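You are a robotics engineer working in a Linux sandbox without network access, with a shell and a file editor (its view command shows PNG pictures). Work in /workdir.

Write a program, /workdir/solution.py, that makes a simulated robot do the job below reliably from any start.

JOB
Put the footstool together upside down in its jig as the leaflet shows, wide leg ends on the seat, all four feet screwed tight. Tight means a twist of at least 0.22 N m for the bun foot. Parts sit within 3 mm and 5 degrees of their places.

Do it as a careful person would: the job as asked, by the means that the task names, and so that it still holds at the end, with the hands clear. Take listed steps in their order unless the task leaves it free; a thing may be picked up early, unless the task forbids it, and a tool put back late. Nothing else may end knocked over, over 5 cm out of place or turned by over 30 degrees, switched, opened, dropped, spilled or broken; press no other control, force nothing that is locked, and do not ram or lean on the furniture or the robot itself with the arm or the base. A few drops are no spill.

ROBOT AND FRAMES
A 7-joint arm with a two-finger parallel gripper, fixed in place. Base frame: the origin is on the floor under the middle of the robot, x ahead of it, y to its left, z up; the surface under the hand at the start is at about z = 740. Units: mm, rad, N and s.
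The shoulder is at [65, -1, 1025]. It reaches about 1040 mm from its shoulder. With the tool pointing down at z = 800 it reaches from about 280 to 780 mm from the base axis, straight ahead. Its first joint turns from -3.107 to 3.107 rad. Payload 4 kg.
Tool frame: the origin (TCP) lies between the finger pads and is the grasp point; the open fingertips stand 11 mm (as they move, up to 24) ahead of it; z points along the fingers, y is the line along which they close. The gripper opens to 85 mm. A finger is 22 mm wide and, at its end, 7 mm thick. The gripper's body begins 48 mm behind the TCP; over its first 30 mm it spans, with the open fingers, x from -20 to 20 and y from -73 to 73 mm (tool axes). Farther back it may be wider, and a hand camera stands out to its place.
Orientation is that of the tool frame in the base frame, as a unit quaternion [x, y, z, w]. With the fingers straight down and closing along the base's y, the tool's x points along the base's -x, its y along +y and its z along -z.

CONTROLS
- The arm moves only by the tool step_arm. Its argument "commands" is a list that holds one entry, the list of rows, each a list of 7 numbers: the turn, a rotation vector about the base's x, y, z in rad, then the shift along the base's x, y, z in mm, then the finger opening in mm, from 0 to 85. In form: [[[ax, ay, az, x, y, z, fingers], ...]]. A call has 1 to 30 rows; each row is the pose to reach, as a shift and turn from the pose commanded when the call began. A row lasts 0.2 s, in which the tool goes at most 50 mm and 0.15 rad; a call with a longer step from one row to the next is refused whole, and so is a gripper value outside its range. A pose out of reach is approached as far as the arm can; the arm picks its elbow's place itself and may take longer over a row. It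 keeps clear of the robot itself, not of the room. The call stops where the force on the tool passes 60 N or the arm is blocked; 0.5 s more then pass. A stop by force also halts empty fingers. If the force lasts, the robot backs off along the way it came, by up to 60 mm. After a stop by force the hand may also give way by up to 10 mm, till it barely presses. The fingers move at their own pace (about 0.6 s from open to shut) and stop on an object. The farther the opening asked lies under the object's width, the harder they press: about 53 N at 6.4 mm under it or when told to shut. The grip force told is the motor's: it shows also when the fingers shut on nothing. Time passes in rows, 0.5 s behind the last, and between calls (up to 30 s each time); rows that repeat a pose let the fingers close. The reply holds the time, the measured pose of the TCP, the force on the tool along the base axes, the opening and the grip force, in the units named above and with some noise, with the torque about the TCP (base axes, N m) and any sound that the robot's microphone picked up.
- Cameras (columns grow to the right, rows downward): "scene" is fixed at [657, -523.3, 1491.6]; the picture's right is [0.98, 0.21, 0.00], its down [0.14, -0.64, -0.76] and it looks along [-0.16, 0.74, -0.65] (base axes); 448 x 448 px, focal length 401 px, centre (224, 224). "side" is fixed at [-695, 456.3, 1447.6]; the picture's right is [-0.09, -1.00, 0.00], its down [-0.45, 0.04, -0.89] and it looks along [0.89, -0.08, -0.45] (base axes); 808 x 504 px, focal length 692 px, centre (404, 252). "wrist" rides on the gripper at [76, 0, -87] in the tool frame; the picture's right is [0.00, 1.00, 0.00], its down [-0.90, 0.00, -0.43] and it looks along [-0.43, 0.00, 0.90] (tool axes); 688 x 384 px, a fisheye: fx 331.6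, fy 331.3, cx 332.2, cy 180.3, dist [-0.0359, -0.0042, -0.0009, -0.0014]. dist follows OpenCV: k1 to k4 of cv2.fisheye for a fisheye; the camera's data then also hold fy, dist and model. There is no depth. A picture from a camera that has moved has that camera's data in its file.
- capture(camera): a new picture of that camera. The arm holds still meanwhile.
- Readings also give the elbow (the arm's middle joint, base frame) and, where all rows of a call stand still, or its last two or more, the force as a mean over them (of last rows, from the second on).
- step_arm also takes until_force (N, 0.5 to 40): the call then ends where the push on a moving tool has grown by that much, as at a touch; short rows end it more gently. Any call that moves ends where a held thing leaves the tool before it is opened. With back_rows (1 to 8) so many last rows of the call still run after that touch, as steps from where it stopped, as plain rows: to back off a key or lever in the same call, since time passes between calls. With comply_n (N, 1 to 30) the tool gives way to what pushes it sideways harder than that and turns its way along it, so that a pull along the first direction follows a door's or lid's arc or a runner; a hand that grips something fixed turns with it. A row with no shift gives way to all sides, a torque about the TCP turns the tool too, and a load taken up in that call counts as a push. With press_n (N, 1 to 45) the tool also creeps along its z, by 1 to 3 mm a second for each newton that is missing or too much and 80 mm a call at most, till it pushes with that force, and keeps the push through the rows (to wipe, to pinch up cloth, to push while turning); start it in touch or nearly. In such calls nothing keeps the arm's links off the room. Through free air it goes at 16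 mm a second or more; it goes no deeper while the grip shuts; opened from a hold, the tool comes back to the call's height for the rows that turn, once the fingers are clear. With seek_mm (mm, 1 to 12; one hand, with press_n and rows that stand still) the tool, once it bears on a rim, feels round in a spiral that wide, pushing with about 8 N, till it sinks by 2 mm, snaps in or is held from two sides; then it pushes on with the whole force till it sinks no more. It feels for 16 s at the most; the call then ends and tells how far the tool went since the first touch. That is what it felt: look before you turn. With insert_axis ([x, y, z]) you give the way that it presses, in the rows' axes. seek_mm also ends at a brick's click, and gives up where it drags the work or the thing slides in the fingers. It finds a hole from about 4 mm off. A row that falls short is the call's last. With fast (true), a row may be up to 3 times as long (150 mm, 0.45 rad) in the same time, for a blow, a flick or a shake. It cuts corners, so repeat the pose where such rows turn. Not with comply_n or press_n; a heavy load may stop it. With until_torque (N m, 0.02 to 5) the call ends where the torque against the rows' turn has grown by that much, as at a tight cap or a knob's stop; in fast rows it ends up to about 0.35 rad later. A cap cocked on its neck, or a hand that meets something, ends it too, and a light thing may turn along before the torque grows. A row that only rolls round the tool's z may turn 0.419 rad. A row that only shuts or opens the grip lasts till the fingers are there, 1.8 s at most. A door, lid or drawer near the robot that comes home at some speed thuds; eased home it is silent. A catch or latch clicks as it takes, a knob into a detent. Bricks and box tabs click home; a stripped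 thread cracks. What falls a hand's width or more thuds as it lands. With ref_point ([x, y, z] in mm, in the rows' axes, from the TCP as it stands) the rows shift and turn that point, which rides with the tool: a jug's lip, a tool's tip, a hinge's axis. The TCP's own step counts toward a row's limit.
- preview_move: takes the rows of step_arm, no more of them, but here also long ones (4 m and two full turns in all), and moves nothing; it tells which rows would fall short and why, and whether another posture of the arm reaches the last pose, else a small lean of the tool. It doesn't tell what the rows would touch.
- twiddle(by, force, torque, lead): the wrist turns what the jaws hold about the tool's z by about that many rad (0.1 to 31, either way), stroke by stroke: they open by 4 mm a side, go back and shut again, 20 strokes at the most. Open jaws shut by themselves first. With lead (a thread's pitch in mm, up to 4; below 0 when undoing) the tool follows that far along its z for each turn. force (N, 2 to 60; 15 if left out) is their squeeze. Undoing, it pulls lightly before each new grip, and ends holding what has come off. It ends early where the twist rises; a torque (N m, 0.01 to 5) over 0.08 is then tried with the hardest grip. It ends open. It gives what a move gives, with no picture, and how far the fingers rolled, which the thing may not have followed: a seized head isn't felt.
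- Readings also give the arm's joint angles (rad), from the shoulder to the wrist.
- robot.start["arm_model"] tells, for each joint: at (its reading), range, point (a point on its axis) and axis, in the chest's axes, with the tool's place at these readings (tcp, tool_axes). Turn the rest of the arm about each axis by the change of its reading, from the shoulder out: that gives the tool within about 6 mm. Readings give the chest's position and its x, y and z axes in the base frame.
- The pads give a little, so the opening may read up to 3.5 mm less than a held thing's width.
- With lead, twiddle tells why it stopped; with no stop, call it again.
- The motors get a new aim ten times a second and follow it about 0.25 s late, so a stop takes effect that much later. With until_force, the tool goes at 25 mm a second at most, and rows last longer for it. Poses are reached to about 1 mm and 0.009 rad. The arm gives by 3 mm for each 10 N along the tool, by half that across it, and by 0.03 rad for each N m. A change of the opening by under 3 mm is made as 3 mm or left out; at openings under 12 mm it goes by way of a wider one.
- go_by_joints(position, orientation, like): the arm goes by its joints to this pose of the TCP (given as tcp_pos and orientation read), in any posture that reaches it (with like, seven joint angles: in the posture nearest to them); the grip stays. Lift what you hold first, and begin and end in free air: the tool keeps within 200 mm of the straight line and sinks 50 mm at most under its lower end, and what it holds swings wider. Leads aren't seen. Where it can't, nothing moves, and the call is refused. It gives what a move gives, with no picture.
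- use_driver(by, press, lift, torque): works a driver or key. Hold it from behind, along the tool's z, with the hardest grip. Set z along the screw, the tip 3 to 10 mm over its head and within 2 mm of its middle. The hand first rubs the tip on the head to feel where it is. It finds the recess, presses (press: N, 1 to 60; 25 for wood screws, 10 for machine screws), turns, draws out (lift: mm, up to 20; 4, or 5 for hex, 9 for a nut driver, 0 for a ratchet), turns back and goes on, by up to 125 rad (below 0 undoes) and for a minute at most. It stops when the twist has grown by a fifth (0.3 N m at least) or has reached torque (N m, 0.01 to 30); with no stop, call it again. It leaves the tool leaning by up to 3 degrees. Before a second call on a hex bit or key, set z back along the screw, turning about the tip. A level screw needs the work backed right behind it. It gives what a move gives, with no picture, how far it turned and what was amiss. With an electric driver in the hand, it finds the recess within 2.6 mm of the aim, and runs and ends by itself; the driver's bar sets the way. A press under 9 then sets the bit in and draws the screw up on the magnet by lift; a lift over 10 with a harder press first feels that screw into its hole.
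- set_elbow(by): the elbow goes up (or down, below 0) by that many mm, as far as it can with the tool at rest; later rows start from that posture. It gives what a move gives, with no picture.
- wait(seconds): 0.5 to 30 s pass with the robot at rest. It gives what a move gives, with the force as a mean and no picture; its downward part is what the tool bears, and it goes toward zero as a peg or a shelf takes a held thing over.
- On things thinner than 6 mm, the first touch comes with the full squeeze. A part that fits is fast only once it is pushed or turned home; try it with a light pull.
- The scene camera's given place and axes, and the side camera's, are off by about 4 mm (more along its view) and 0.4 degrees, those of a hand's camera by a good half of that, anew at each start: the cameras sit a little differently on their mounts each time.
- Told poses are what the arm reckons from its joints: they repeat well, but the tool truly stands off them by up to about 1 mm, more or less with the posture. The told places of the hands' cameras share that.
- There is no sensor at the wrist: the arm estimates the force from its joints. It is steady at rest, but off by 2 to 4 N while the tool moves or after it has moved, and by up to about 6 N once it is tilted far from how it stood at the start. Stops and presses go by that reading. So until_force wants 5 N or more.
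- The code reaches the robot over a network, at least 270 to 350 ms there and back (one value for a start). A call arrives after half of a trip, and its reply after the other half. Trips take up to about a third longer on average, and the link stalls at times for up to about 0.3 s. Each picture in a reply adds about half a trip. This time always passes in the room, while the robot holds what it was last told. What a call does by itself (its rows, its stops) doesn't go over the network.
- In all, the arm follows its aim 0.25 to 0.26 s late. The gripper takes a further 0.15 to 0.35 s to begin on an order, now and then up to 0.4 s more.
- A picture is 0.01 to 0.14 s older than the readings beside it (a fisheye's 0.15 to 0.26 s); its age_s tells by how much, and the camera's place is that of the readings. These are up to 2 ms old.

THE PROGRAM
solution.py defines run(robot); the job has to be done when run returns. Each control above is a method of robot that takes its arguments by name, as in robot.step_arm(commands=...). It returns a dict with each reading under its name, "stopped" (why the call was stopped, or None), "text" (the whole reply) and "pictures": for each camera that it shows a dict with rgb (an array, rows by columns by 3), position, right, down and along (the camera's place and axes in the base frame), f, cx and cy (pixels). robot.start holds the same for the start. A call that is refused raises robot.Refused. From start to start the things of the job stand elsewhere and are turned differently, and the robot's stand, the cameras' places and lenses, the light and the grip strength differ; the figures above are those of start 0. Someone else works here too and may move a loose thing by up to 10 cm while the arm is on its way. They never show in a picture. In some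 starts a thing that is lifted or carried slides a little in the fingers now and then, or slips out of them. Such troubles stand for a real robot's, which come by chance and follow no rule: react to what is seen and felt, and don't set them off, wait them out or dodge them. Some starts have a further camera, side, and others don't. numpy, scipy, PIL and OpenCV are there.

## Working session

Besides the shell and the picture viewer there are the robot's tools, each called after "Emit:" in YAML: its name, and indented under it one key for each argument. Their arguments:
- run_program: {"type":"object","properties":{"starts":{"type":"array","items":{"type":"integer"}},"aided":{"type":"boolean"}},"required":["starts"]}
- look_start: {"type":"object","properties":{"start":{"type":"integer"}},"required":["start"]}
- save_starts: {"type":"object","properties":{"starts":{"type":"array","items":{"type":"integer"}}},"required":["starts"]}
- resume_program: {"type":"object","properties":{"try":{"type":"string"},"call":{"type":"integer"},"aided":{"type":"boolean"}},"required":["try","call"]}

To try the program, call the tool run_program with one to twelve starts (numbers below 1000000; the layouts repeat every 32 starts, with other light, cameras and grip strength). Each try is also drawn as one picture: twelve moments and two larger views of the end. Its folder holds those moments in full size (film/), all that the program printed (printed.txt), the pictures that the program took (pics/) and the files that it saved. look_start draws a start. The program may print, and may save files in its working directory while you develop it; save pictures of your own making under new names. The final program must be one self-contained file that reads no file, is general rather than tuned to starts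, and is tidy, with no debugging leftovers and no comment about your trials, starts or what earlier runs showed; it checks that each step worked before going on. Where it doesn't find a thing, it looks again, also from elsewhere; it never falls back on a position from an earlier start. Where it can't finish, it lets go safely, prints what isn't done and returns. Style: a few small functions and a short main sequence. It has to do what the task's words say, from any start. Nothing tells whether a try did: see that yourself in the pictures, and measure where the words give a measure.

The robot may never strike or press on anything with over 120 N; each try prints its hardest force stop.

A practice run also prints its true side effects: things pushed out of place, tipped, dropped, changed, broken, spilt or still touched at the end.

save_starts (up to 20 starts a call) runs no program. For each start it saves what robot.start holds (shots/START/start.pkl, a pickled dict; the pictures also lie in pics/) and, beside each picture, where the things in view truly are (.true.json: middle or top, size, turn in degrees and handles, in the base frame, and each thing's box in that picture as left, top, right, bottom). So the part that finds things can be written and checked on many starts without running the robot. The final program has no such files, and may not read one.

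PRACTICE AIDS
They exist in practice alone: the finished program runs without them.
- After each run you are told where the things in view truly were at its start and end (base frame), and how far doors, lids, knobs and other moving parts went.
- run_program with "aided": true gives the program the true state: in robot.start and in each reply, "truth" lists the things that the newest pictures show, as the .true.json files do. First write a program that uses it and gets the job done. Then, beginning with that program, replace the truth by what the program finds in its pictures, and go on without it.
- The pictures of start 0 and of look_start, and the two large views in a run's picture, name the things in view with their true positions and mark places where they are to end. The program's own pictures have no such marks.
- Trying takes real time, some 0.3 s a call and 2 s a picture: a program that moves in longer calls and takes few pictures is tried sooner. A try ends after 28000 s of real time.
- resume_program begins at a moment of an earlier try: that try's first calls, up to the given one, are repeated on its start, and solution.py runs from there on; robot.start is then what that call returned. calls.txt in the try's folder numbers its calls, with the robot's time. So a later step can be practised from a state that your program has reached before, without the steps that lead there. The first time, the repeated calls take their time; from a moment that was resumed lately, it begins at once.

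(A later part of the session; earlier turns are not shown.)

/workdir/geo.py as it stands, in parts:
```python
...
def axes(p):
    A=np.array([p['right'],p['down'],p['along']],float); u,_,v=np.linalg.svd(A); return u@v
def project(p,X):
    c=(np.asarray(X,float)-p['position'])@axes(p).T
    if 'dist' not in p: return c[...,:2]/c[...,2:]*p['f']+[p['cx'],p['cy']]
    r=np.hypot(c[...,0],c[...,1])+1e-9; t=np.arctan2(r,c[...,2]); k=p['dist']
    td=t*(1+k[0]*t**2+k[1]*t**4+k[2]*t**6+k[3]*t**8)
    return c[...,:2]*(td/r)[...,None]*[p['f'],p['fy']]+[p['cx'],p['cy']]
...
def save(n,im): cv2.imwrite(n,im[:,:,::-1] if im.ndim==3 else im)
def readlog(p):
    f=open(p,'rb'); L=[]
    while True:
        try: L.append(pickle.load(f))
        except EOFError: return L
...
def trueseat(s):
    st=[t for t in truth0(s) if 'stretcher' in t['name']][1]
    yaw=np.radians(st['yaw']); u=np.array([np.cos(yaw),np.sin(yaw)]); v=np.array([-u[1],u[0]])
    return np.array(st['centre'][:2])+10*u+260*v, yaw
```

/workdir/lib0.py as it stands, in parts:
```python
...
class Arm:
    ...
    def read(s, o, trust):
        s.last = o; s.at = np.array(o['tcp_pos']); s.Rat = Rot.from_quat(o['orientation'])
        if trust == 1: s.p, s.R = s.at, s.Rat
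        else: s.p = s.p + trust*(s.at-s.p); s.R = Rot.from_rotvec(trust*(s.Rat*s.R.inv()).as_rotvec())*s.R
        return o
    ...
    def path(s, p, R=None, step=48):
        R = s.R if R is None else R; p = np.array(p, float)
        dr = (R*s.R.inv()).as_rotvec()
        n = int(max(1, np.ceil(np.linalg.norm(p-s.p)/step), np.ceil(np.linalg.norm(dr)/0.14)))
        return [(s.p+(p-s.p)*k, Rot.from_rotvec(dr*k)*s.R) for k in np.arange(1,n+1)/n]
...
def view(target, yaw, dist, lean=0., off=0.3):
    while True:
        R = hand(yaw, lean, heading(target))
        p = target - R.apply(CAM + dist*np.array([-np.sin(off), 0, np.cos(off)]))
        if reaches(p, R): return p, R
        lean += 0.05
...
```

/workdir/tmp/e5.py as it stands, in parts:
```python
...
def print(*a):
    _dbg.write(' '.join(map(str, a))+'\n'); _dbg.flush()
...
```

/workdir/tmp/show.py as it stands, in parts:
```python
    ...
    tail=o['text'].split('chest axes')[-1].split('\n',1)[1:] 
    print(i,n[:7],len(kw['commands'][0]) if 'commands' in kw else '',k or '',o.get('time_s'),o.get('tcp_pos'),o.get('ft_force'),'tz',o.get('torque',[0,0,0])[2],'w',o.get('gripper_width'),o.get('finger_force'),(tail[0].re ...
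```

View /workdir/tmp/a.png

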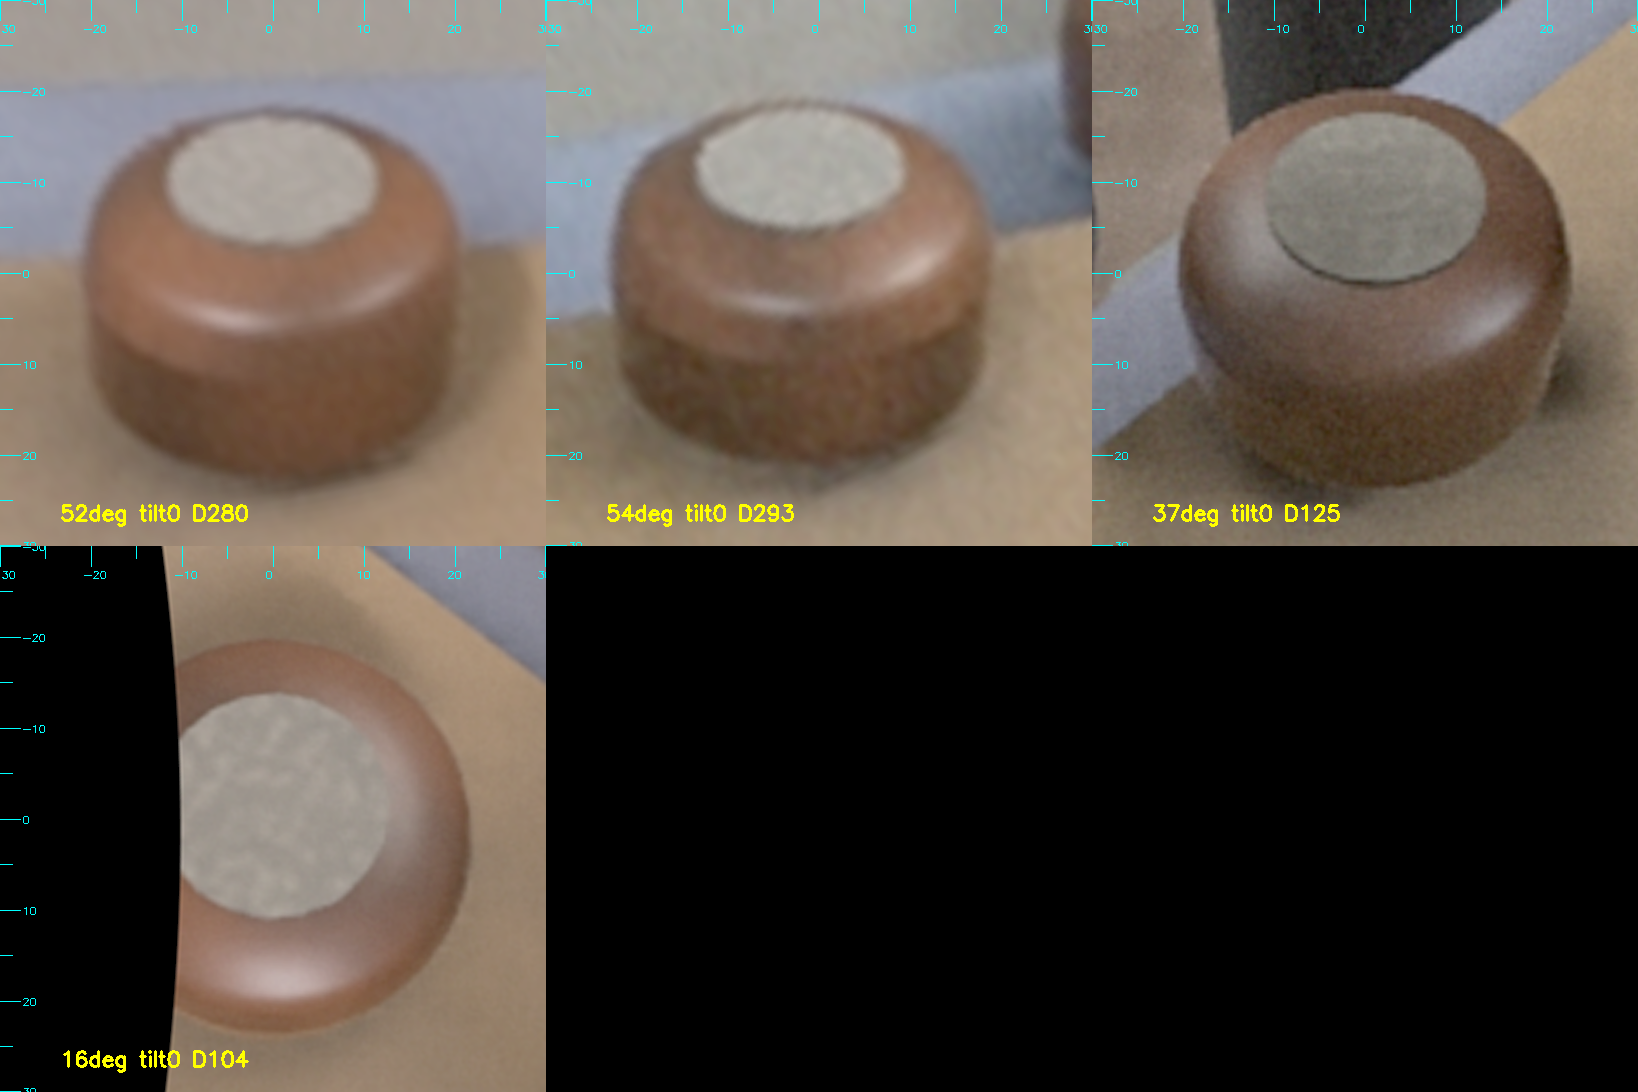

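```bash
mkdir -p /workdir/src && cd /workdir && cat > src/a_base.py <<'E'
"""Assembles the footstool upside down in its jig: four legs, two stretchers, four screwed-on feet.

Poses are 4x4 matrices in the base frame (mm). The seat's frame has x away from the robot, y to
its left and z up from the cloth. Parts are found by fitting their outlines to the wrist pictures.
"""
from collections import namedtuple
from itertools import product

import cv2
import numpy as np
from scipy.spatial import cKDTree
from scipy.spatial.transform import Rotation

UP = np.array([0.0, 0.0, 1.0])
WOOD, DARK, GREEN = range(3)


# ---------------------------------------------------------------- geometry

def frame(place=(0, 0, 0), turn=(0, 0, 0)):
    """Pose from a place and a rotation vector."""
    pose = np.eye(4)
    pose[:3, :3], pose[:3, 3] = cv2.Rodrigues(np.array(turn, float))[0], place
    return pose


def carry(pose, points):
    return np.asarray(points, float) @ pose[:3, :3].T + pose[:3, 3]


def within(pose, points):
    return (np.asarray(points, float) - pose[:3, 3]) @ pose[:3, :3]


def unit(vectors):
    return vectors / (np.linalg.norm(vectors, axis=-1, keepdims=True) + 1e-9)


def level(angle):
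    return np.stack([np.cos(angle), np.sin(angle), 0 * angle], -1)


def wrap(angle):
    return (angle + np.pi) % (2 * np.pi) - np.pi


def lattice(*axes):
    return np.stack(np.meshgrid(*axes), -1).reshape(-1, len(axes)).astype(float)


def span(low, high, step):
    return np.linspace(low, high, int(np.ceil((high - low) / step)) + 1)


# ---------------------------------------------------------------- shapes of the parts

Shape = namedtuple("Shape", "name skin marks contains")


def ring(centre, radius, facing, tone, count=24):
    """A flat circle on a face, with the given tone inside (outside for a negative radius)."""
    spokes = level(np.arange(count) * 2 * np.pi / count)
    return np.column_stack([centre + abs(radius) * spokes, np.sign(radius) * spokes,
                            np.tile([0, 0, facing, tone], (count, 1))])


def turned(name, profile, marks):
    """A part turned about z, from (height, radius) pairs; skin rows are a point and its normal."""
    heights, radii = np.array(profile, float).T
    slopes = np.arctan2(-np.diff(radii), np.diff(heights))
    rows = [(h, r, a) for h, r, before, after
            in zip(heights, radii, [-1.5, *slopes], [*slopes, 1.5])
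            for a in np.arange(before, after, 0.22)]
    rows += [(h, np.interp(h, heights, radii), slope)
             for low, high, slope in zip(heights, heights[1:], slopes)
             for h in span(low, high, 3)[1:-1]]
    skin = []
    for k, (h, r, slope) in enumerate(rows):
        spokes = level((np.arange(40) + 0.38 * k) * np.pi / 20)
        skin.append(np.hstack([r * spokes + h * UP, np.cos(slope) * spokes + np.sin(slope) * UP]))

    def contains(points):
        radius = np.interp(points[..., 2], heights + np.linspace(0.3, -0.3, len(heights)), radii, 0, 0)
        return np.hypot(points[..., 0], points[..., 1]) < radius - 0.4
    return Shape(name, np.vstack(skin), np.vstack(marks), contains)


def bar(name, half, marks):
    """A box along x with the given half sizes."""
    skin = []
    for along, a, b in ((0, 1, 2), (1, 2, 0), (2, 0, 1)):
        stations = span(-half[along], half[along], 7 if along == 0 else 2.6)[1:-1]
        for station, angle in product(stations, np.arange(0.08, 2 * np.pi, np.pi / 20)):
            row = np.zeros(6)
            row[[3 + a, 3 + b]] = np.cos(angle), np.sin(angle)
            row[:3] = np.sign(row[3:]) * half
            row[along] = station
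            skin.append(row)
    return Shape(name, np.array(skin), np.vstack(marks),
                 lambda points: (abs(points) < np.array(half) - 0.3).all(-1))


def cloth_edge(half=106.0, corner=20.0):
    """The line between the seat's dark cloth and its green rim."""
    straight = half - corner
    side = [(half, y, 0, -1, 0, 0) for y in span(-straight, straight, 5)]
    side += [(*(corner * way + [straight, straight, 0]), *-way) for way in level(span(0.2, 1.4, 0.3))]
    side = np.array(side).reshape(-1, 3)
    edge = np.vstack([carry(frame(turn=k * np.pi / 2 * UP), side).reshape(-1, 6) for k in range(4)])
    return Shape("seat", np.zeros((0, 6)), np.column_stack([edge, np.tile([0, 0, 1, GREEN], (len(edge), 1))]),
                 lambda points: points[..., 2] < -1e9)


LEG = turned("leg", [(-55, 18.5), (-37.5, 18.5), (-32, 13.3), (-27.5, 16.2), (-22.5, 13.3), (-9, 19.2),
                     (-6, 19.5), (-3, 19.2), (26, 11.8), (30, 12.3), (33.5, 15), (38.5, 11.9),
                     (42.5, 14.8), (55, 14.8)],
             [ring(55 * UP, 4.6, 1, DARK), ring(-55 * UP, 4.6, -1, DARK)])
FOOT = turned("foot", [(-14, 19), (-12, 20.3), (-1, 21), (3, 20.8), (7, 19.3), (10.5, 16), (13, 11.5)],
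              [ring(14 * UP, -11, 1, WOOD, 36), ring(-14 * UP, 4.6, -1, DARK)])
STRETCHER = bar("stretcher", (126.5, 13, 8),
                [ring((x, 0, 8 * side), 5, side, DARK) for x in (-110.3, 110.3) for side in (-1, 1)])
SEAT = cloth_edge()


# ---------------------------------------------------------------- pictures

class View:
    """A picture, the pose of its camera, and maps of how wooden, dark and green it is."""

    def __init__(self, picture, mount=np.eye(4)):
        self.lens = picture
        u, _, vt = np.linalg.svd(np.array([picture["right"], picture["down"], picture["along"]]).T)
        self.told = frame(picture["position"])
        self.told[:3, :3] = u @ vt
        self.eye = self.told @ mount
        self.rgb = cv2.GaussianBlur(picture["rgb"].astype(np.float32), (0, 0), 0.7)
        self.hidden = np.zeros(self.rgb.shape[:2], np.float32)
        logs = np.log(self.rgb + 8)
        red, blue, self.light = logs[..., 0] - logs[..., 1], logs[..., 2] - logs[..., 1], logs.mean(2)
        self.board = np.clip(1.6 - np.hypot(red - 0.22, blue + 0.3) / 0.13, 0, 1)
        self.grey = np.clip(1.5 - np.hypot(red, blue) / 0.12, 0, 1) * (abs(self.light - 4.05) < 0.85)
        on_board = (self.board > 0.5) & (self.light > 3.8)
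        cast = np.median((red + 0.9 * blue)[on_board]) + 0.06 if on_board.sum() > 3000 else 0
        wood = np.minimum((red + 0.9 * blue - cast + 0.01) / 0.15, (red - cast / 2 - 0.04) / 0.1)
        green = (np.minimum(-red, -blue) - 0.02) / 0.07
        self.tones = np.dstack([np.clip(wood, 0, 1), -1.5 * self.light, np.clip(green, 0, 1)]).astype(np.float32)

    def project(self, points, eye=None):
        lens, p = self.lens, within(self.eye if eye is None else eye, points)
        if lens.get("dist") is None:
            scale = 1 / np.maximum(p[..., 2], 1)
        else:
            radius = np.hypot(p[..., 0], p[..., 1]) + 1e-9
            angle = np.minimum(np.arctan2(radius, p[..., 2]), 1.5)
            scale = angle * np.polyval([*lens["dist"][::-1], 1], angle * angle) / radius
        focal = [lens["f"], lens.get("fy") or lens["f"]]
        return p[..., :2] * scale[..., None] * focal + [lens["cx"], lens["cy"]]

    def hide(self, points):
        """Leaves out the part of the picture that these points span."""
        hull = cv2.convexHull(self.project(points).round().astype(np.int32))
        cv2.fillConvexPoly(self.hidden, hull, 1)


def sample(image, pixels, border=0):
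    """Values of an image at a two-dimensional array of pixel places."""
    return cv2.remap(image, pixels.astype(np.float32), None, cv2.INTER_LINEAR, borderValue=border)


def outline(shape, pose, view):
    """The edges of a part that the camera sees: their points, outward normals and tones."""
    eye = within(pose, view.eye[:3, 3])
    skin, marks = shape.skin, shape.marks
    skin = skin[abs((unit(eye - skin[:, :3]) * skin[:, 3:]).sum(1)) < 0.08]
    steps = np.array([-70, -45, -28, -17, -10, -5, 5, 10, 17, 28, 45, 70])[:, None, None]
    skin = skin[~shape.contains(skin[:, :3] + steps * unit(eye - skin[:, :3])).any(0)]
    marks = marks[(unit(eye - marks[:, :3]) * marks[:, 6:9]).sum(1) > 0.3]
    edges = np.vstack([skin, marks[:, :6]])
    return edges[:, :3], edges[:, 3:], np.r_[np.full(len(skin), WOOD), marks[:, 9]].astype(int)


def nearest_edges(view, pixels, normals, tones, reach):
    """For each outline pixel, the distance along its normal to a fitting edge, and its strength."""
    steps = np.arange(-reach - 3, reach + 3.1, 0.5)
    lines = pixels[:, None] + steps[:, None] * normals[:, None]
    rgb, rows = sample(view.rgb, lines), np.arange(len(pixels))
    tone = cv2.blur(sample(view.tones, lines)[rows, :, tones], (3, 1))
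    change = np.linalg.norm(rgb[:, 7:-3] - rgb[:, 3:-7], axis=2)[:, 1:-1]
    change /= cv2.blur(rgb.mean(2), (13, 1))[:, 6:-6] + 15
    contrast = np.clip(tone[:, 1:-11] - tone[:, 11:-1], 0, 0.6) / 0.6
    merit = np.sqrt(change) * contrast * np.exp(-0.5 * (steps[6:-6] / reach) ** 2)
    best = merit.argmax(1)
    near = abs(np.arange(change.shape[1]) - best[:, None]) <= 3
    weights = near * (change / (change * near + 1e-6).max(1, keepdims=True)) ** 4 + 1e-9
    distance = (weights * steps[6:-6]).sum(1) / weights.sum(1)
    return distance, contrast[rows, best] * np.clip(change[rows, best] / 0.12, 0, 1)


def match(shape, pose, view, eye, reach):
    """Pairs the outline's visible points with edges: (points, normals, offsets, strengths, share seen)."""
    points, outward, tones = outline(shape, pose, view)
    pixels = view.project(carry(pose, points), eye)
    normals = unit(view.project(carry(pose, points + 0.2 * outward), eye) - pixels)
    seen = sample(view.hidden, (pixels + 2 * normals)[None], 1)[0] < 0.1
    if not seen.any():
        return points[seen], normals[seen], np.zeros(0), np.zeros(0), 0
    distance, strength = nearest_edges(view, pixels[seen], normals[seen], tones[seen], reach)
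    return points[seen], normals[seen], (pixels * normals).sum(1)[seen] + distance, strength, seen.mean()


def fit(shape, guess, views, slack, reaches=(8, 5, 3, 2)):
    """Moves a part's pose till its outline lies on the pictures' edges.

    slack gives the expected error of the guess: shift and turn in the part's own axes, and
    optionally of the camera on its mount. Returns the pose, the share of the outline that
    matches, and the camera's correction.
    """
    slack = np.r_[slack, np.zeros(12 - len(slack))]
    free, x = np.flatnonzero(slack), np.zeros(12)

    def poses(values):
        return guess @ frame(values[:3], values[3:6]), frame(values[6:9], values[9:])

    def misses(values, matches):
        pose, mount = poses(values)
        return np.concatenate([(view.project(carry(pose, points), view.eye @ mount) * normals).sum(1) - offsets
                               for view, (points, normals, offsets, *_) in zip(views, matches)])

    for reach in reaches:
        pose, mount = poses(x)
        matches = [match(shape, pose, view, view.eye @ mount, reach) for view in views]
        strength, miss = np.concatenate([m[3] for m in matches]), misses(x, matches)
        if len(miss) < 12:
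            return guess, 0, mount
        slopes = np.array([misses(x + 1e-3 * slack * np.eye(12)[k], matches) - miss for k in free]).T / 1e-3
        step = np.zeros(len(free))
        for scale in (reach, reach / 2, reach / 3, reach / 4):
            weighted = slopes.T * strength / (1 + ((miss + slopes @ step) / scale) ** 2) ** 2
            step = -np.linalg.solve(weighted @ slopes + np.eye(len(free)), weighted @ miss + x[free] / slack[free])
        x[free] += step * slack[free]
    quality = (strength * (abs(misses(x, matches)) < 1.2)).mean() * min(1, 2 * np.mean([m[4] for m in matches]))
    return poses(x)[0], quality, poses(x)[1]
E
cat > tmp/v1.py <<'E'
import sys; sys.path.insert(0,'.')
from geo import readlog, trueseat, save
exec(open('src/a_base.py').read())
np.set_printoptions(precision=2,suppress=True,linewidth=200)
import time
def draw(view,items,z=2,crop=None):
    im=cv2.resize((255*(view.lens['rgb']/255)**.7).astype('u1'),None,fx=z,fy=z,interpolation=cv2.INTER_CUBIC)
    im[cv2.resize(view.hidden,None,fx=z,fy=z)>.5,2]//=2
    for shape,pose in items:
        pts,_,tones=outline(shape,pose,view)
        for p in view.project(carry(pose,pts)): cv2.circle(im,tuple(((p+.5)*z-.5).round().astype(int).tolist()),1,(0,255,255),-1)
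    return im
if __name__=='__main__':
  for s in (1,9,10,22,24,26):
    L=readlog(f'runs/007_start{s}/log.pkl'); c,yaw=trueseat(s)
    V=[View(L[i][2]['pictures']['wrist']) for i in (3,5,7,9)]
    g=frame([*c,808],yaw*UP)
    t=time.time()
    pose,q,m=fit(SEAT,g@frame([3,-3,0],[0,0,.02]),V,[10,10,.7,0,0,.1,2,2,2,.005,.005,.005],(12,8,5,3,2,2))
    d=np.linalg.inv(g)@pose
    print(s,round(q,2),d[:3,3],np.degrees(d[1,0]).round(2),'mount',m[:3,3],np.degrees(Rotation.from_matrix(m[:3,:3]).as_rotvec()),round(time.time()-t,2))
    for v in V:
        v.eye=v.told@m
        p2,q,_=fit(SEAT,pose,[v],[3,3,3,0,0,.02],(3,2,2)); d=np.linalg.inv(pose)@p2; print('    ',round(q,2),d[:3,3],np.degrees(d[1,0]).round(2),end='')
    print()
  save('tmp/a.png',np.vstack([draw(v,[(SEAT,pose)]) for v in V[1:3]]))
E
python3 tmp/v1.py
```

```text
1 0.96 [ 0.86 -0.48  0.17] 0.22 mount [-0.99 -0.56  1.39] [-0.18  0.07  0.02] 0.07
     0.97 [0.02 0.06 0.32] 0.05     0.96 [-0.02  0.13  0.12] 0.06     0.97 [ 0.12 -0.15 -0.39] -0.05     0.96 [-0.13 -0.01  0.  ] -0.05
9 0.96 [-0.23 -0.35  0.03] 0.12 mount [ 1.   -0.15  1.02] [-0.04  0.17 -0.02] 0.06
     0.98 [0.01 0.04 0.09] 0.03     0.96 [-0.09  0.16 -0.34] 0.12     0.94 [0.18 0.   0.17] -0.09     0.96 [-0.06 -0.05  0.07] -0.04
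10 0.97 [-0.85  0.29  0.15] -0.09 mount [ 1.87 -0.72 -0.64] [-0.28  0.14  0.01] 0.07
     0.97 [ 0.01 -0.04  0.29] -0.01     0.97 [0.27 0.02 0.24] 0.05     0.96 [-0.25 -0.33 -0.36] -0.15     0.96 [-0.04  0.18 -0.04] 0.02
22 0.96 [-0.55 -1.31 -0.54] 0.01 mount [-0.57  1.27  1.09] [ 0.07  0.4  -0.03] 0.06
     0.98 [-0.14  0.21  0.48] 0.02     0.96 [-0.13 -0.09 -0.53] 0.04     0.95 [0.11 0.09 0.08] -0.05     0.96 [ 0.12 -0.1   0.01] -0.05
24 0.97 [ 0.15 -0.21 -0.62] 0.28 mount [0.81 1.27 2.39] [ 0.05 -0.12 -0.01] 0.07
     0.97 [-0.23 -0.03  0.2 ] 0.01     0.97 [-0.04 -0.28 -0.37] 0.15     0.96 [-0.    0.45  0.07] -0.09     0.97 [ 0.27 -0.    0.16] -0.09
26 0.97 [ 0.56 -0.79  0.3 ] 0.14 mount [0.17 0.01 1.37] [-0.12  0.21 -0.01] 0.07
     0.98 [0.01 0.02 0.21] 0.08     0.96 [0.24 0.05 0.16] -0.07     0.96 [-0.16 -0.61 -0.04] 0.1     0.96 [-0.09  0.17 -0.18] -0.06
```

View /workdir/tmp/a.png

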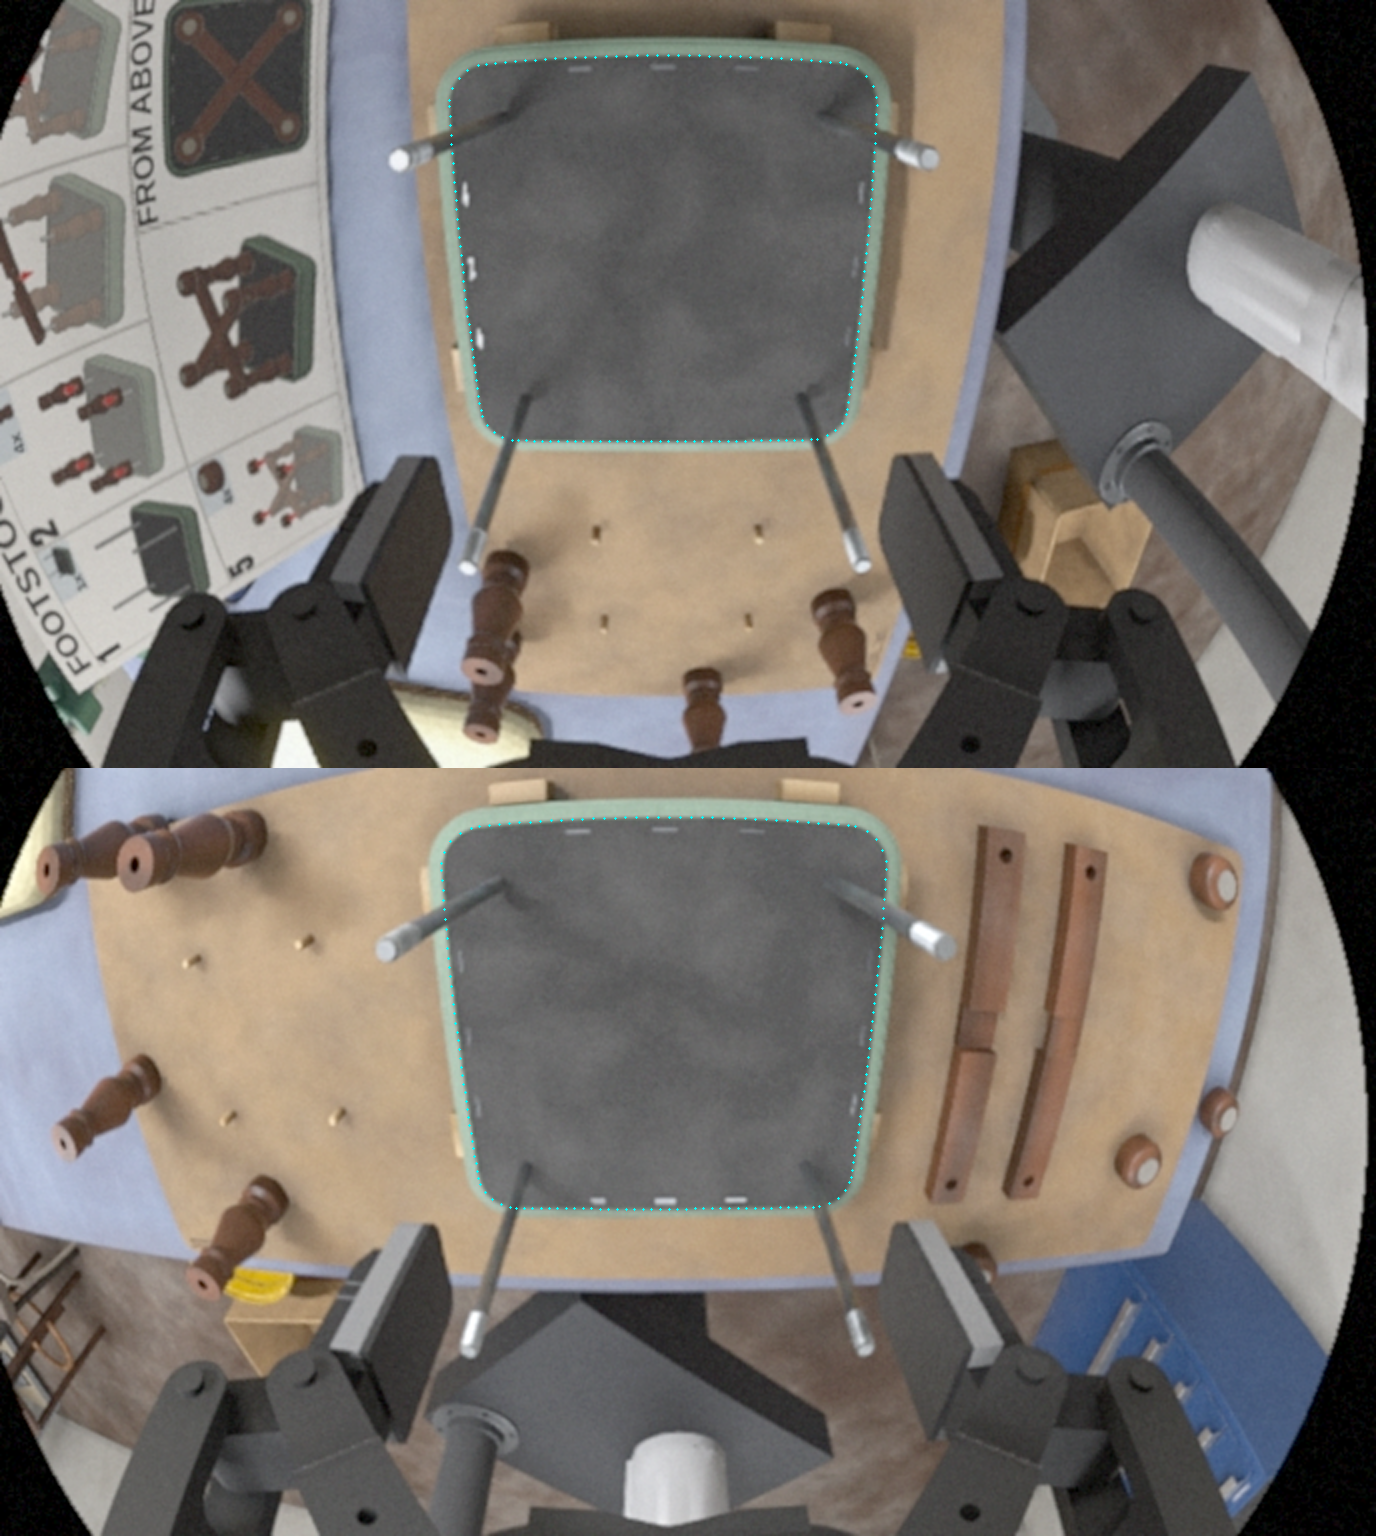

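```bash
cd /workdir && cat > src/b_find.py <<'E'


# ---------------------------------------------------------------- the hand

def hand_boxes(opening):
    """Boxes (low corner, high corner) that hold the fingers, gripper, camera and wrist, in tool axes."""
    half, tip = opening / 2, 24.5 - 12 * (opening / 85) ** 2.5
    finger = [((-11, half, tip - 14), (11, half + 8, tip)),
              ((-12, half, tip - 40), (12, half + 13, tip - 14)),
              ((-19, half - 3, tip - 58), (19, half + 30, tip - 40)),
              ((-19, 12, -85), (19, 52 + half / 2, tip - 58))]
    other = [(np.multiply(low, (1, -1, 1)), np.multiply(high, (1, -1, 1))) for low, high in finger]
    return finger + other + [((-36, -42, -150), (36, 42, -72)), ((40, -22, -125), (100, 22, -72)),
                             ((-47, -47, -310), (47, 47, -150)), ((40, -45, -185), (80, 45, -145))]


def hand_points(opening):
    return np.vstack([lattice(*[span(min(a, b), max(a, b), 10 if k < 8 else 22) for a, b in zip(*box)])
                      for k, box in enumerate(hand_boxes(opening))])


def hand(place, yaw, pitch=0.0):
    """Tool pose with a level closing axis; the camera stands towards yaw, and pitch tips the fingers that way."""
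    return frame(place, yaw * UP) @ frame(turn=(0, -pitch, 0)) @ frame(turn=(np.pi, 0, 0))


# ---------------------------------------------------------------- finding things

Part = namedtuple("Part", "shape pose quality")
LOOSE = (6, 6, 6, 0.25, 0.25, 0.25)


def surface(seat, points):
    """Height of the seat, the jig's board or the table under these points."""
    x, y = np.moveaxis(within(seat, points)[..., :2], -1, 0)
    on_seat = np.maximum(abs(x), abs(y)) < 116
    on_board = (abs(x + 30) < 181) & (abs(y) < 441)
    return seat[2, 3] - np.where(on_seat, 0, np.where(on_board, 56, 68))


def rough_seat(view, height):
    """The seat's pose to a few cm: a green rim round grey cloth, with the board beside it. None if unseen."""
    x, y = np.meshgrid(np.arange(-300, 1300, 4.0), np.arange(-1000, 1000, 4.0))
    pixels = view.project(np.dstack([x, y, 0 * x + height]))
    green, grey = sample(view.tones, pixels)[..., GREEN], sample(view.grey, pixels)
    cells, best = lattice(np.arange(-144, 145, 4), np.arange(-144, 145, 4), [0]), (0.2, None)
    for yaw in np.radians(np.arange(0, 90, 3)):
        beyond = np.maximum(abs(within(frame(turn=yaw * UP), cells)[:, :2]) - 85, 0)
        out = np.linalg.norm(beyond, axis=1).reshape(73, 73)
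        rim, inside, cloth = (cv2.filter2D(image, -1, area / area.sum()) for image, area in (
            (green, abs(out - 26) < 5), (green, abs(out - 8) < 7), (grey, out < 15)))
        score = np.maximum(rim - inside, 0) * cloth
        k = score.argmax()
        if score.flat[k] > best[0]:
            best = score.flat[k], frame((x.flat[k], y.flat[k], height), yaw * UP)
    if best[1] is None:
        return None
    board = lattice(span(-200, 140, 10), span(-430, 430, 10), [-56])
    return max((best[1] @ frame(turn=k * np.pi / 2 * UP) for k in range(4)),
               key=lambda pose: sample(view.board, view.project(carry(pose, board))[None]).mean())


def attitudes(shape):
    """The ways a part can rest, as poses over a point of the surface."""
    if shape is STRETCHER:
        return [frame(8 * UP, yaw * UP) for yaw in np.arange(36) * np.pi / 36]
    tilts = ([(0, 55, 1), (np.pi, 55, 1), (1.63, 19, 20)] if shape is LEG else
             [(0, 14, 1), (np.pi, 14, 1), (0.5, 20, 6), (1.57, 21, 8)])
    return [frame(height * UP, k * 2 * np.pi / count * UP) @ frame(turn=(0, tilt, 0))
            for tilt, height, count in tilts for k in range(count)]


def likely_poses(shape, view, seat, spots):
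    """Resting poses over these spots whose outline has wood inside and none outside, best first."""
    wood = cv2.blur(view.tones[..., WOOD], (3, 3))
    wood[view.hidden > 0] = np.nan
    spots = np.column_stack([spots[:, :2], surface(seat, spots)])
    probe = np.array([[16, 0, 0], [-16, 0, 0], [0, 16, 0], [0, -16, 0]] if shape is FOOT else [[0, 0, 0]] * 2)
    found, wooden = [], {}
    for rest in attitudes(shape):
        height = rest[2, 3]
        if height not in wooden:
            pixels = view.project(spots + probe[:, None] + height * UP)
            wooden[height] = spots[(sample(wood, pixels) > 0.4).sum(0) >= 2]
        cells = np.floor(wooden[height][:, :2] / 90) @ (1, 1000)
        for cell in np.unique(cells):
            places = wooden[height][cells == cell]
            points, outward, tones = outline(shape, frame(places.mean(0)) @ rest, view)
            chosen = np.flatnonzero(tones == WOOD)
            chosen = chosen[::len(chosen) // 40 + 1]
            inner, outer = (sample(wood, view.project(places[:, None] + carry(
                rest, points[chosen] + side * outward[chosen])), np.nan) for side in (-3.5, 3.5))
            score = np.nan_to_num(inner - outer, nan=0.1).mean(1)
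            found += [(score[k], frame(places[k]) @ rest) for k in np.argsort(-score)[:6] if score[k] > 0.25]
    kept = []
    for _, pose in sorted(found, key=lambda item: -item[0]):
        near = [other for other in kept if np.linalg.norm(other[:3, 3] - pose[:3, 3]) < 25]
        if len(near) < 3 and not any(abs(other[:3, :3] - pose[:3, :3]).max() < 0.2 for other in near):
            kept.append(pose)
    return kept[:24]


def find_parts(view, seat, centre, radius):
    """All loose parts that a picture shows within a radius of a place."""
    spots = lattice(span(-245, 400, 4), span(-505, 600, 4), [0])
    spots = carry(seat, spots)
    spots = spots[np.linalg.norm((spots - centre)[:, :2], axis=1) < radius]
    parts, taken = [], np.zeros_like(view.hidden)
    fits = [Part(shape, *fit(shape, pose, [view], LOOSE)[:2])
            for shape in (LEG, STRETCHER, FOOT) for pose in likely_poses(shape, view, seat, spots)]
    for part in sorted(fits, key=lambda part: -part.quality):
        area = np.zeros_like(taken)
        pixels = view.project(carry(part.pose, part.shape.skin[::5, :3])).round().astype(np.int32)
        cv2.fillConvexPoly(area, cv2.convexHull(pixels), 1)
        if part.quality > 0.35 and (area * taken).sum() < 0.5 * area.sum():
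            parts.append(part)
            taken = np.maximum(taken, area)
    return parts
E
cat > tmp/vlib.py <<'E'
import sys; sys.path.insert(0,'.')
from geo import readlog, trueseat, save
exec(open('src/a_base.py').read()+open('src/b_find.py').read())
np.set_printoptions(precision=2,suppress=True,linewidth=200)
import time
CAMERA=frame((75.8,0,-86.6)); _a=np.array([-.43,0,.903]); _a/=np.linalg.norm(_a); CAMERA[:3,:3]=np.array([[0,1,0],np.cross(_a,[0,1,0]),_a]).T
NAME={'leg':' leg','foot':'bun','stretcher':'stretcher'}
def draw(view,items,z=2):
    im=cv2.resize((255*(view.lens['rgb']/255)**.7).astype('u1'),None,fx=z,fy=z,interpolation=cv2.INTER_CUBIC)
    im[cv2.resize(view.hidden,None,fx=z,fy=z)>.5,1]+=25
    for it in items:
        shape,pose=it[:2]
        pts,_,tones=outline(shape,pose,view)
        for p in view.project(carry(pose,pts)):
            x,y=((p+.5)*z-.5).round().astype(int)
            if 0<=y<im.shape[0] and 0<=x<im.shape[1]: im[y,x]=(0,255,255)
        if len(it)>2: cv2.putText(im,f'{shape.name[0]}{it[2]:.2f}',tuple((view.project(pose[:3,3])*z+[12,0]).astype(int).tolist()),0,.45,(255,255,0),1)
    return im
def mk(L,i,mount=np.eye(4)):
    v=View(L[i][2]['pictures']['wrist'],mount)
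    w=[o['gripper_width'] for _,_,o in L[:i] if 'gripper_width' in o][-1]
    v.tool=v.told@np.linalg.inv(CAMERA)
    for lo,hi in hand_boxes(w)[:9]: v.hide(carry(v.tool,lattice(*[np.linspace(a,b,3) for a,b in zip(lo,hi)])))
    return v
def sheet(ims,cols=2,out='tmp/a.png'):
    while len(ims)%cols: ims.append(ims[0]*0)
    save(out,np.vstack([np.hstack(ims[i:i+cols]) for i in range(0,len(ims),cols)]))
E
cat > tmp/v2.py <<'E'
exec(open('tmp/vlib.py').read())
ims=[]
for a in sys.argv[1:]:
  run,ns=a.split(':'); s=int(run.split('start')[1])
  L=readlog(f'runs/{run}/log.pkl'); c,yaw=trueseat(s); seat=frame([*c,808],yaw*UP)
  for i in map(int,ns.split(',')):
    v=mk(L,i); t=time.time(); P=find_parts(v,seat,seat[:3,3],900); t=time.time()-t
    out=[]
    for p in P:
        T=[x for x in L[i][2]['truth'] if NAME[p.shape.name] in x['name']]
        x=min(T,key=lambda x:np.linalg.norm(x['centre']-p.pose[:3,3])) if T else dict(centre=[0,0,0],tilt=0)
        out.append(f"{p.shape.name[0]} q{p.quality:.2f} d{np.linalg.norm(x['centre']-p.pose[:3,3]):.0f} t{np.degrees(np.arccos(p.pose[2,2])):.0f}/{x['tilt']}")
    print(run,i,round(t,1),' | '.join(out))
    ims.append(draw(v,P,1.3))
sheet(ims[:8])
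E
python3 tmp/v2.py 006_start0:7,15,29,31 006_start13:15,19 007_start9:14,119
```

```text
Traceback (most recent call last):
  File "/workdir/tmp/v2.py", line 7, in <module>
    v=mk(L,i); t=time.time(); P=find_parts(v,seat,seat[:3,3],900); t=time.time()-t
                                ~~~~~~~~~~^^^^^^^^^^^^^^^^^^^^^^^
  File "<string>", line 352, in find_parts
  File "<string>", line 326, in likely_poses
  File "<string>", line 167, in sample
cv2.error: OpenCV(4.12.0) /io/opencv/modules/imgproc/src/imgwarp.cpp:1713: error: (-215:Assertion failed) dst.cols < SHRT_MAX && dst.rows < SHRT_MAX && src.cols < SHRT_MAX && src.rows < SHRT_MAX in function 'remap'
```

View /workdir/tmp/a.png

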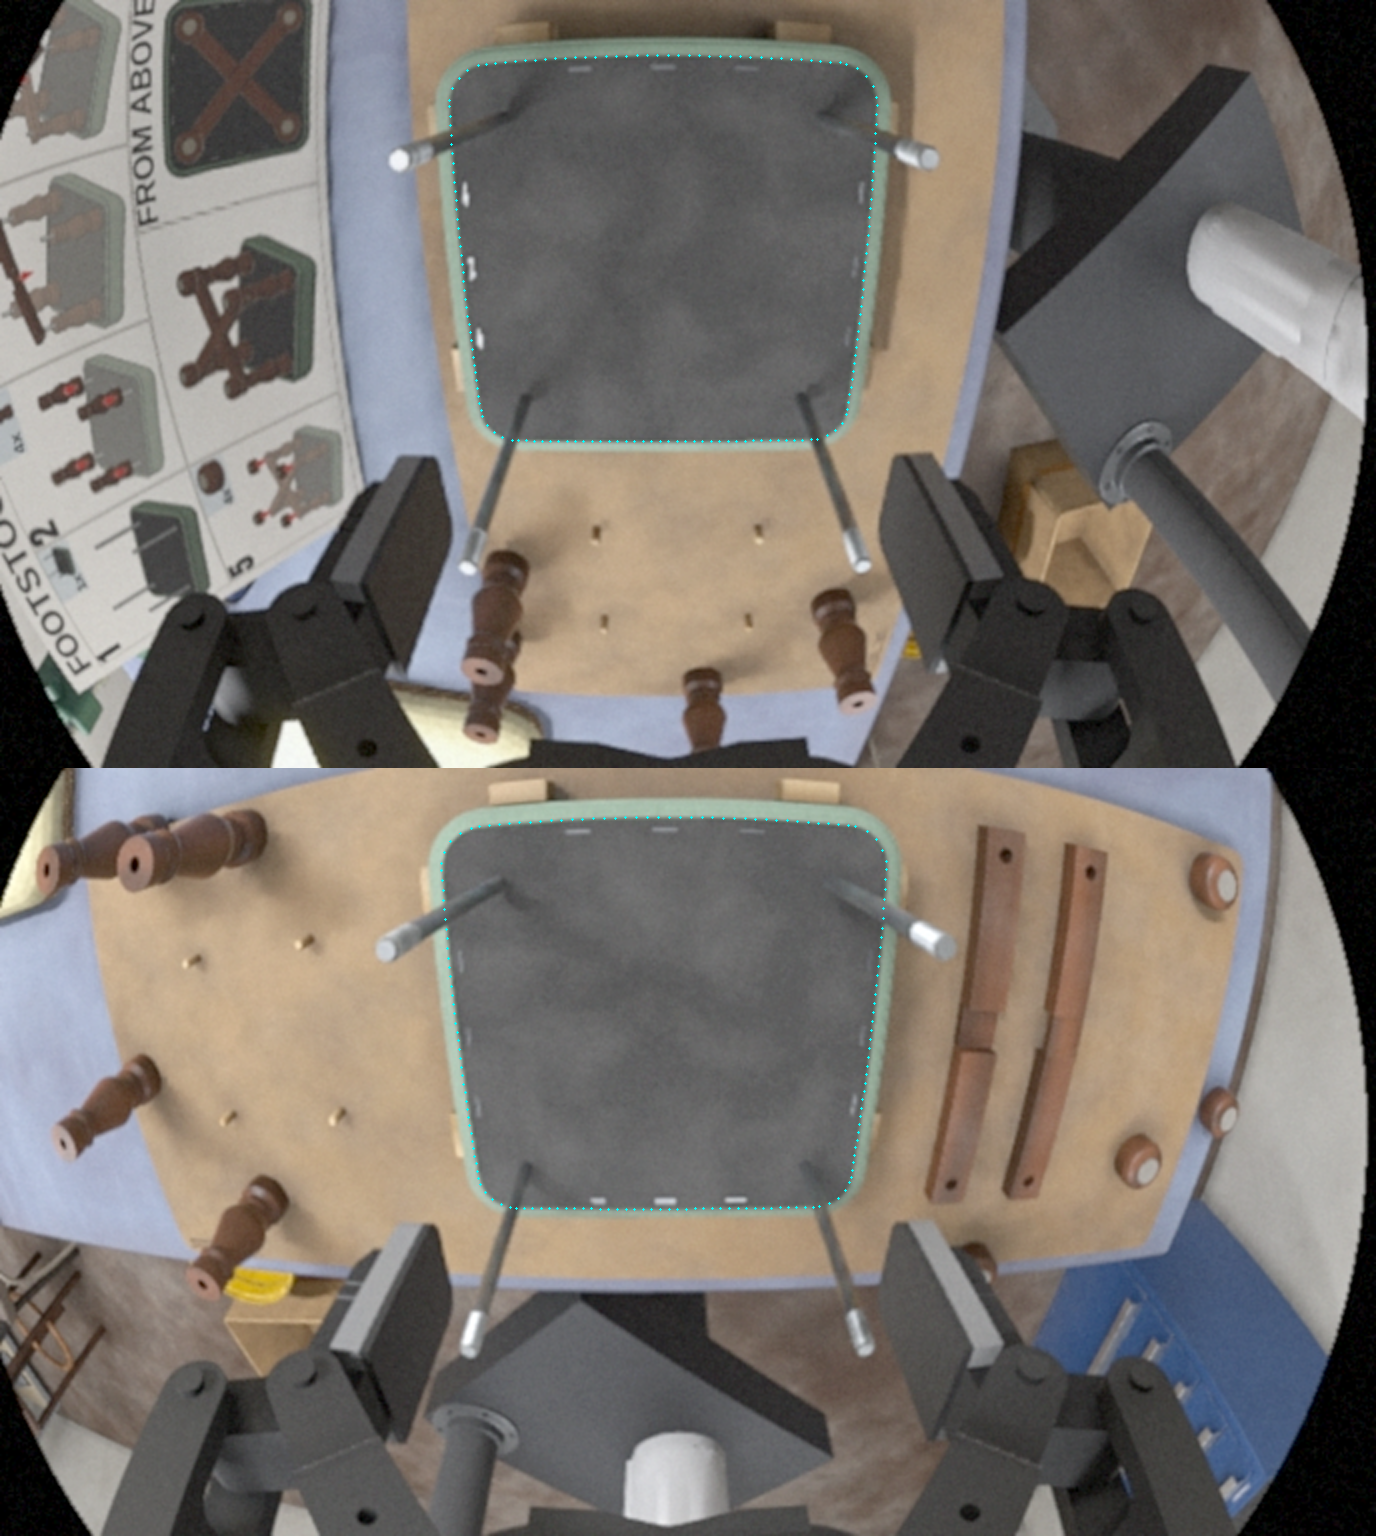

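```bash
cd /workdir && sed -i 's/span(-245, 400, 4), span(-505, 600, 4)/span(-245, 400, 5), span(-505, 600, 5)/' src/b_find.py && python3 tmp/v2.py 006_start0:7,15,29,31 006_start13:15,19 007_start9:14,119
```

```text
006_start0 7 1.2 f q0.92 d14 t135/43 | f q0.79 d6 t172/0 | f q0.78 d118 t111/42 | f q0.76 d7 t1/0 | f q0.69 d6 t107/42 | f q0.68 d152 t64/42 | s q0.60 d4 t26/180 | l q0.58 d463 t78/0 | s q0.41 d239 t5/180 | s q0.40 d6 t24/0
006_start0 15 1.3 f q0.89 d676 t175/42 | l q0.85 d7 t0/0 | l q0.82 d5 t0/0 | l q0.80 d7 t1/0 | s q0.77 d4 t21/0 | f q0.61 d770 t89/43 | l q0.47 d165 t167/0 | l q0.42 d226 t102/0 | s q0.37 d603 t11/0 | l q0.35 d158 t2/0
006_start0 29 1.4 f q0.64 d4 t170/43 | f q0.61 d326 t37/43 | f q0.52 d279 t87/43 | s q0.51 d96 t4/180 | s q0.46 d118 t3/180 | l q0.37 d444 t179/0
006_start0 31 1.0 f q0.60 d3 t36/42 | f q0.53 d916 t24/42
006_start13 15 2.2 l q0.93 d7 t95/94 | l q0.92 d8 t0/0 | l q0.90 d6 t0/0 | l q0.89 d7 t1/0 | s q0.88 d19 t24/0 | f q0.44 d782 t95/0 | f q0.36 d796 t83/0
006_start13 19 2.0 f q0.95 d53 t14/0 | l q0.93 d6 t95/94 | l q0.87 d7 t2/0 | f q0.83 d12 t159/0 | f q0.58 d161 t117/0 | s q0.41 d124 t7/180
007_start9 14 2.6 l q0.68 d14 t2/0 | l q0.62 d2 t0/0 | f q0.46 d454 t44/0 | f q0.46 d590 t102/0 | l q0.43 d11 t171/0 | f q0.43 d312 t90/0 | l q0.36 d290 t94/0
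007_start9 119 0.7 f q0.75 d415 t12/0 | f q0.66 d3 t26/0 | f q0.62 d8 t33/0 | l q0.40 d117 t94/0
```

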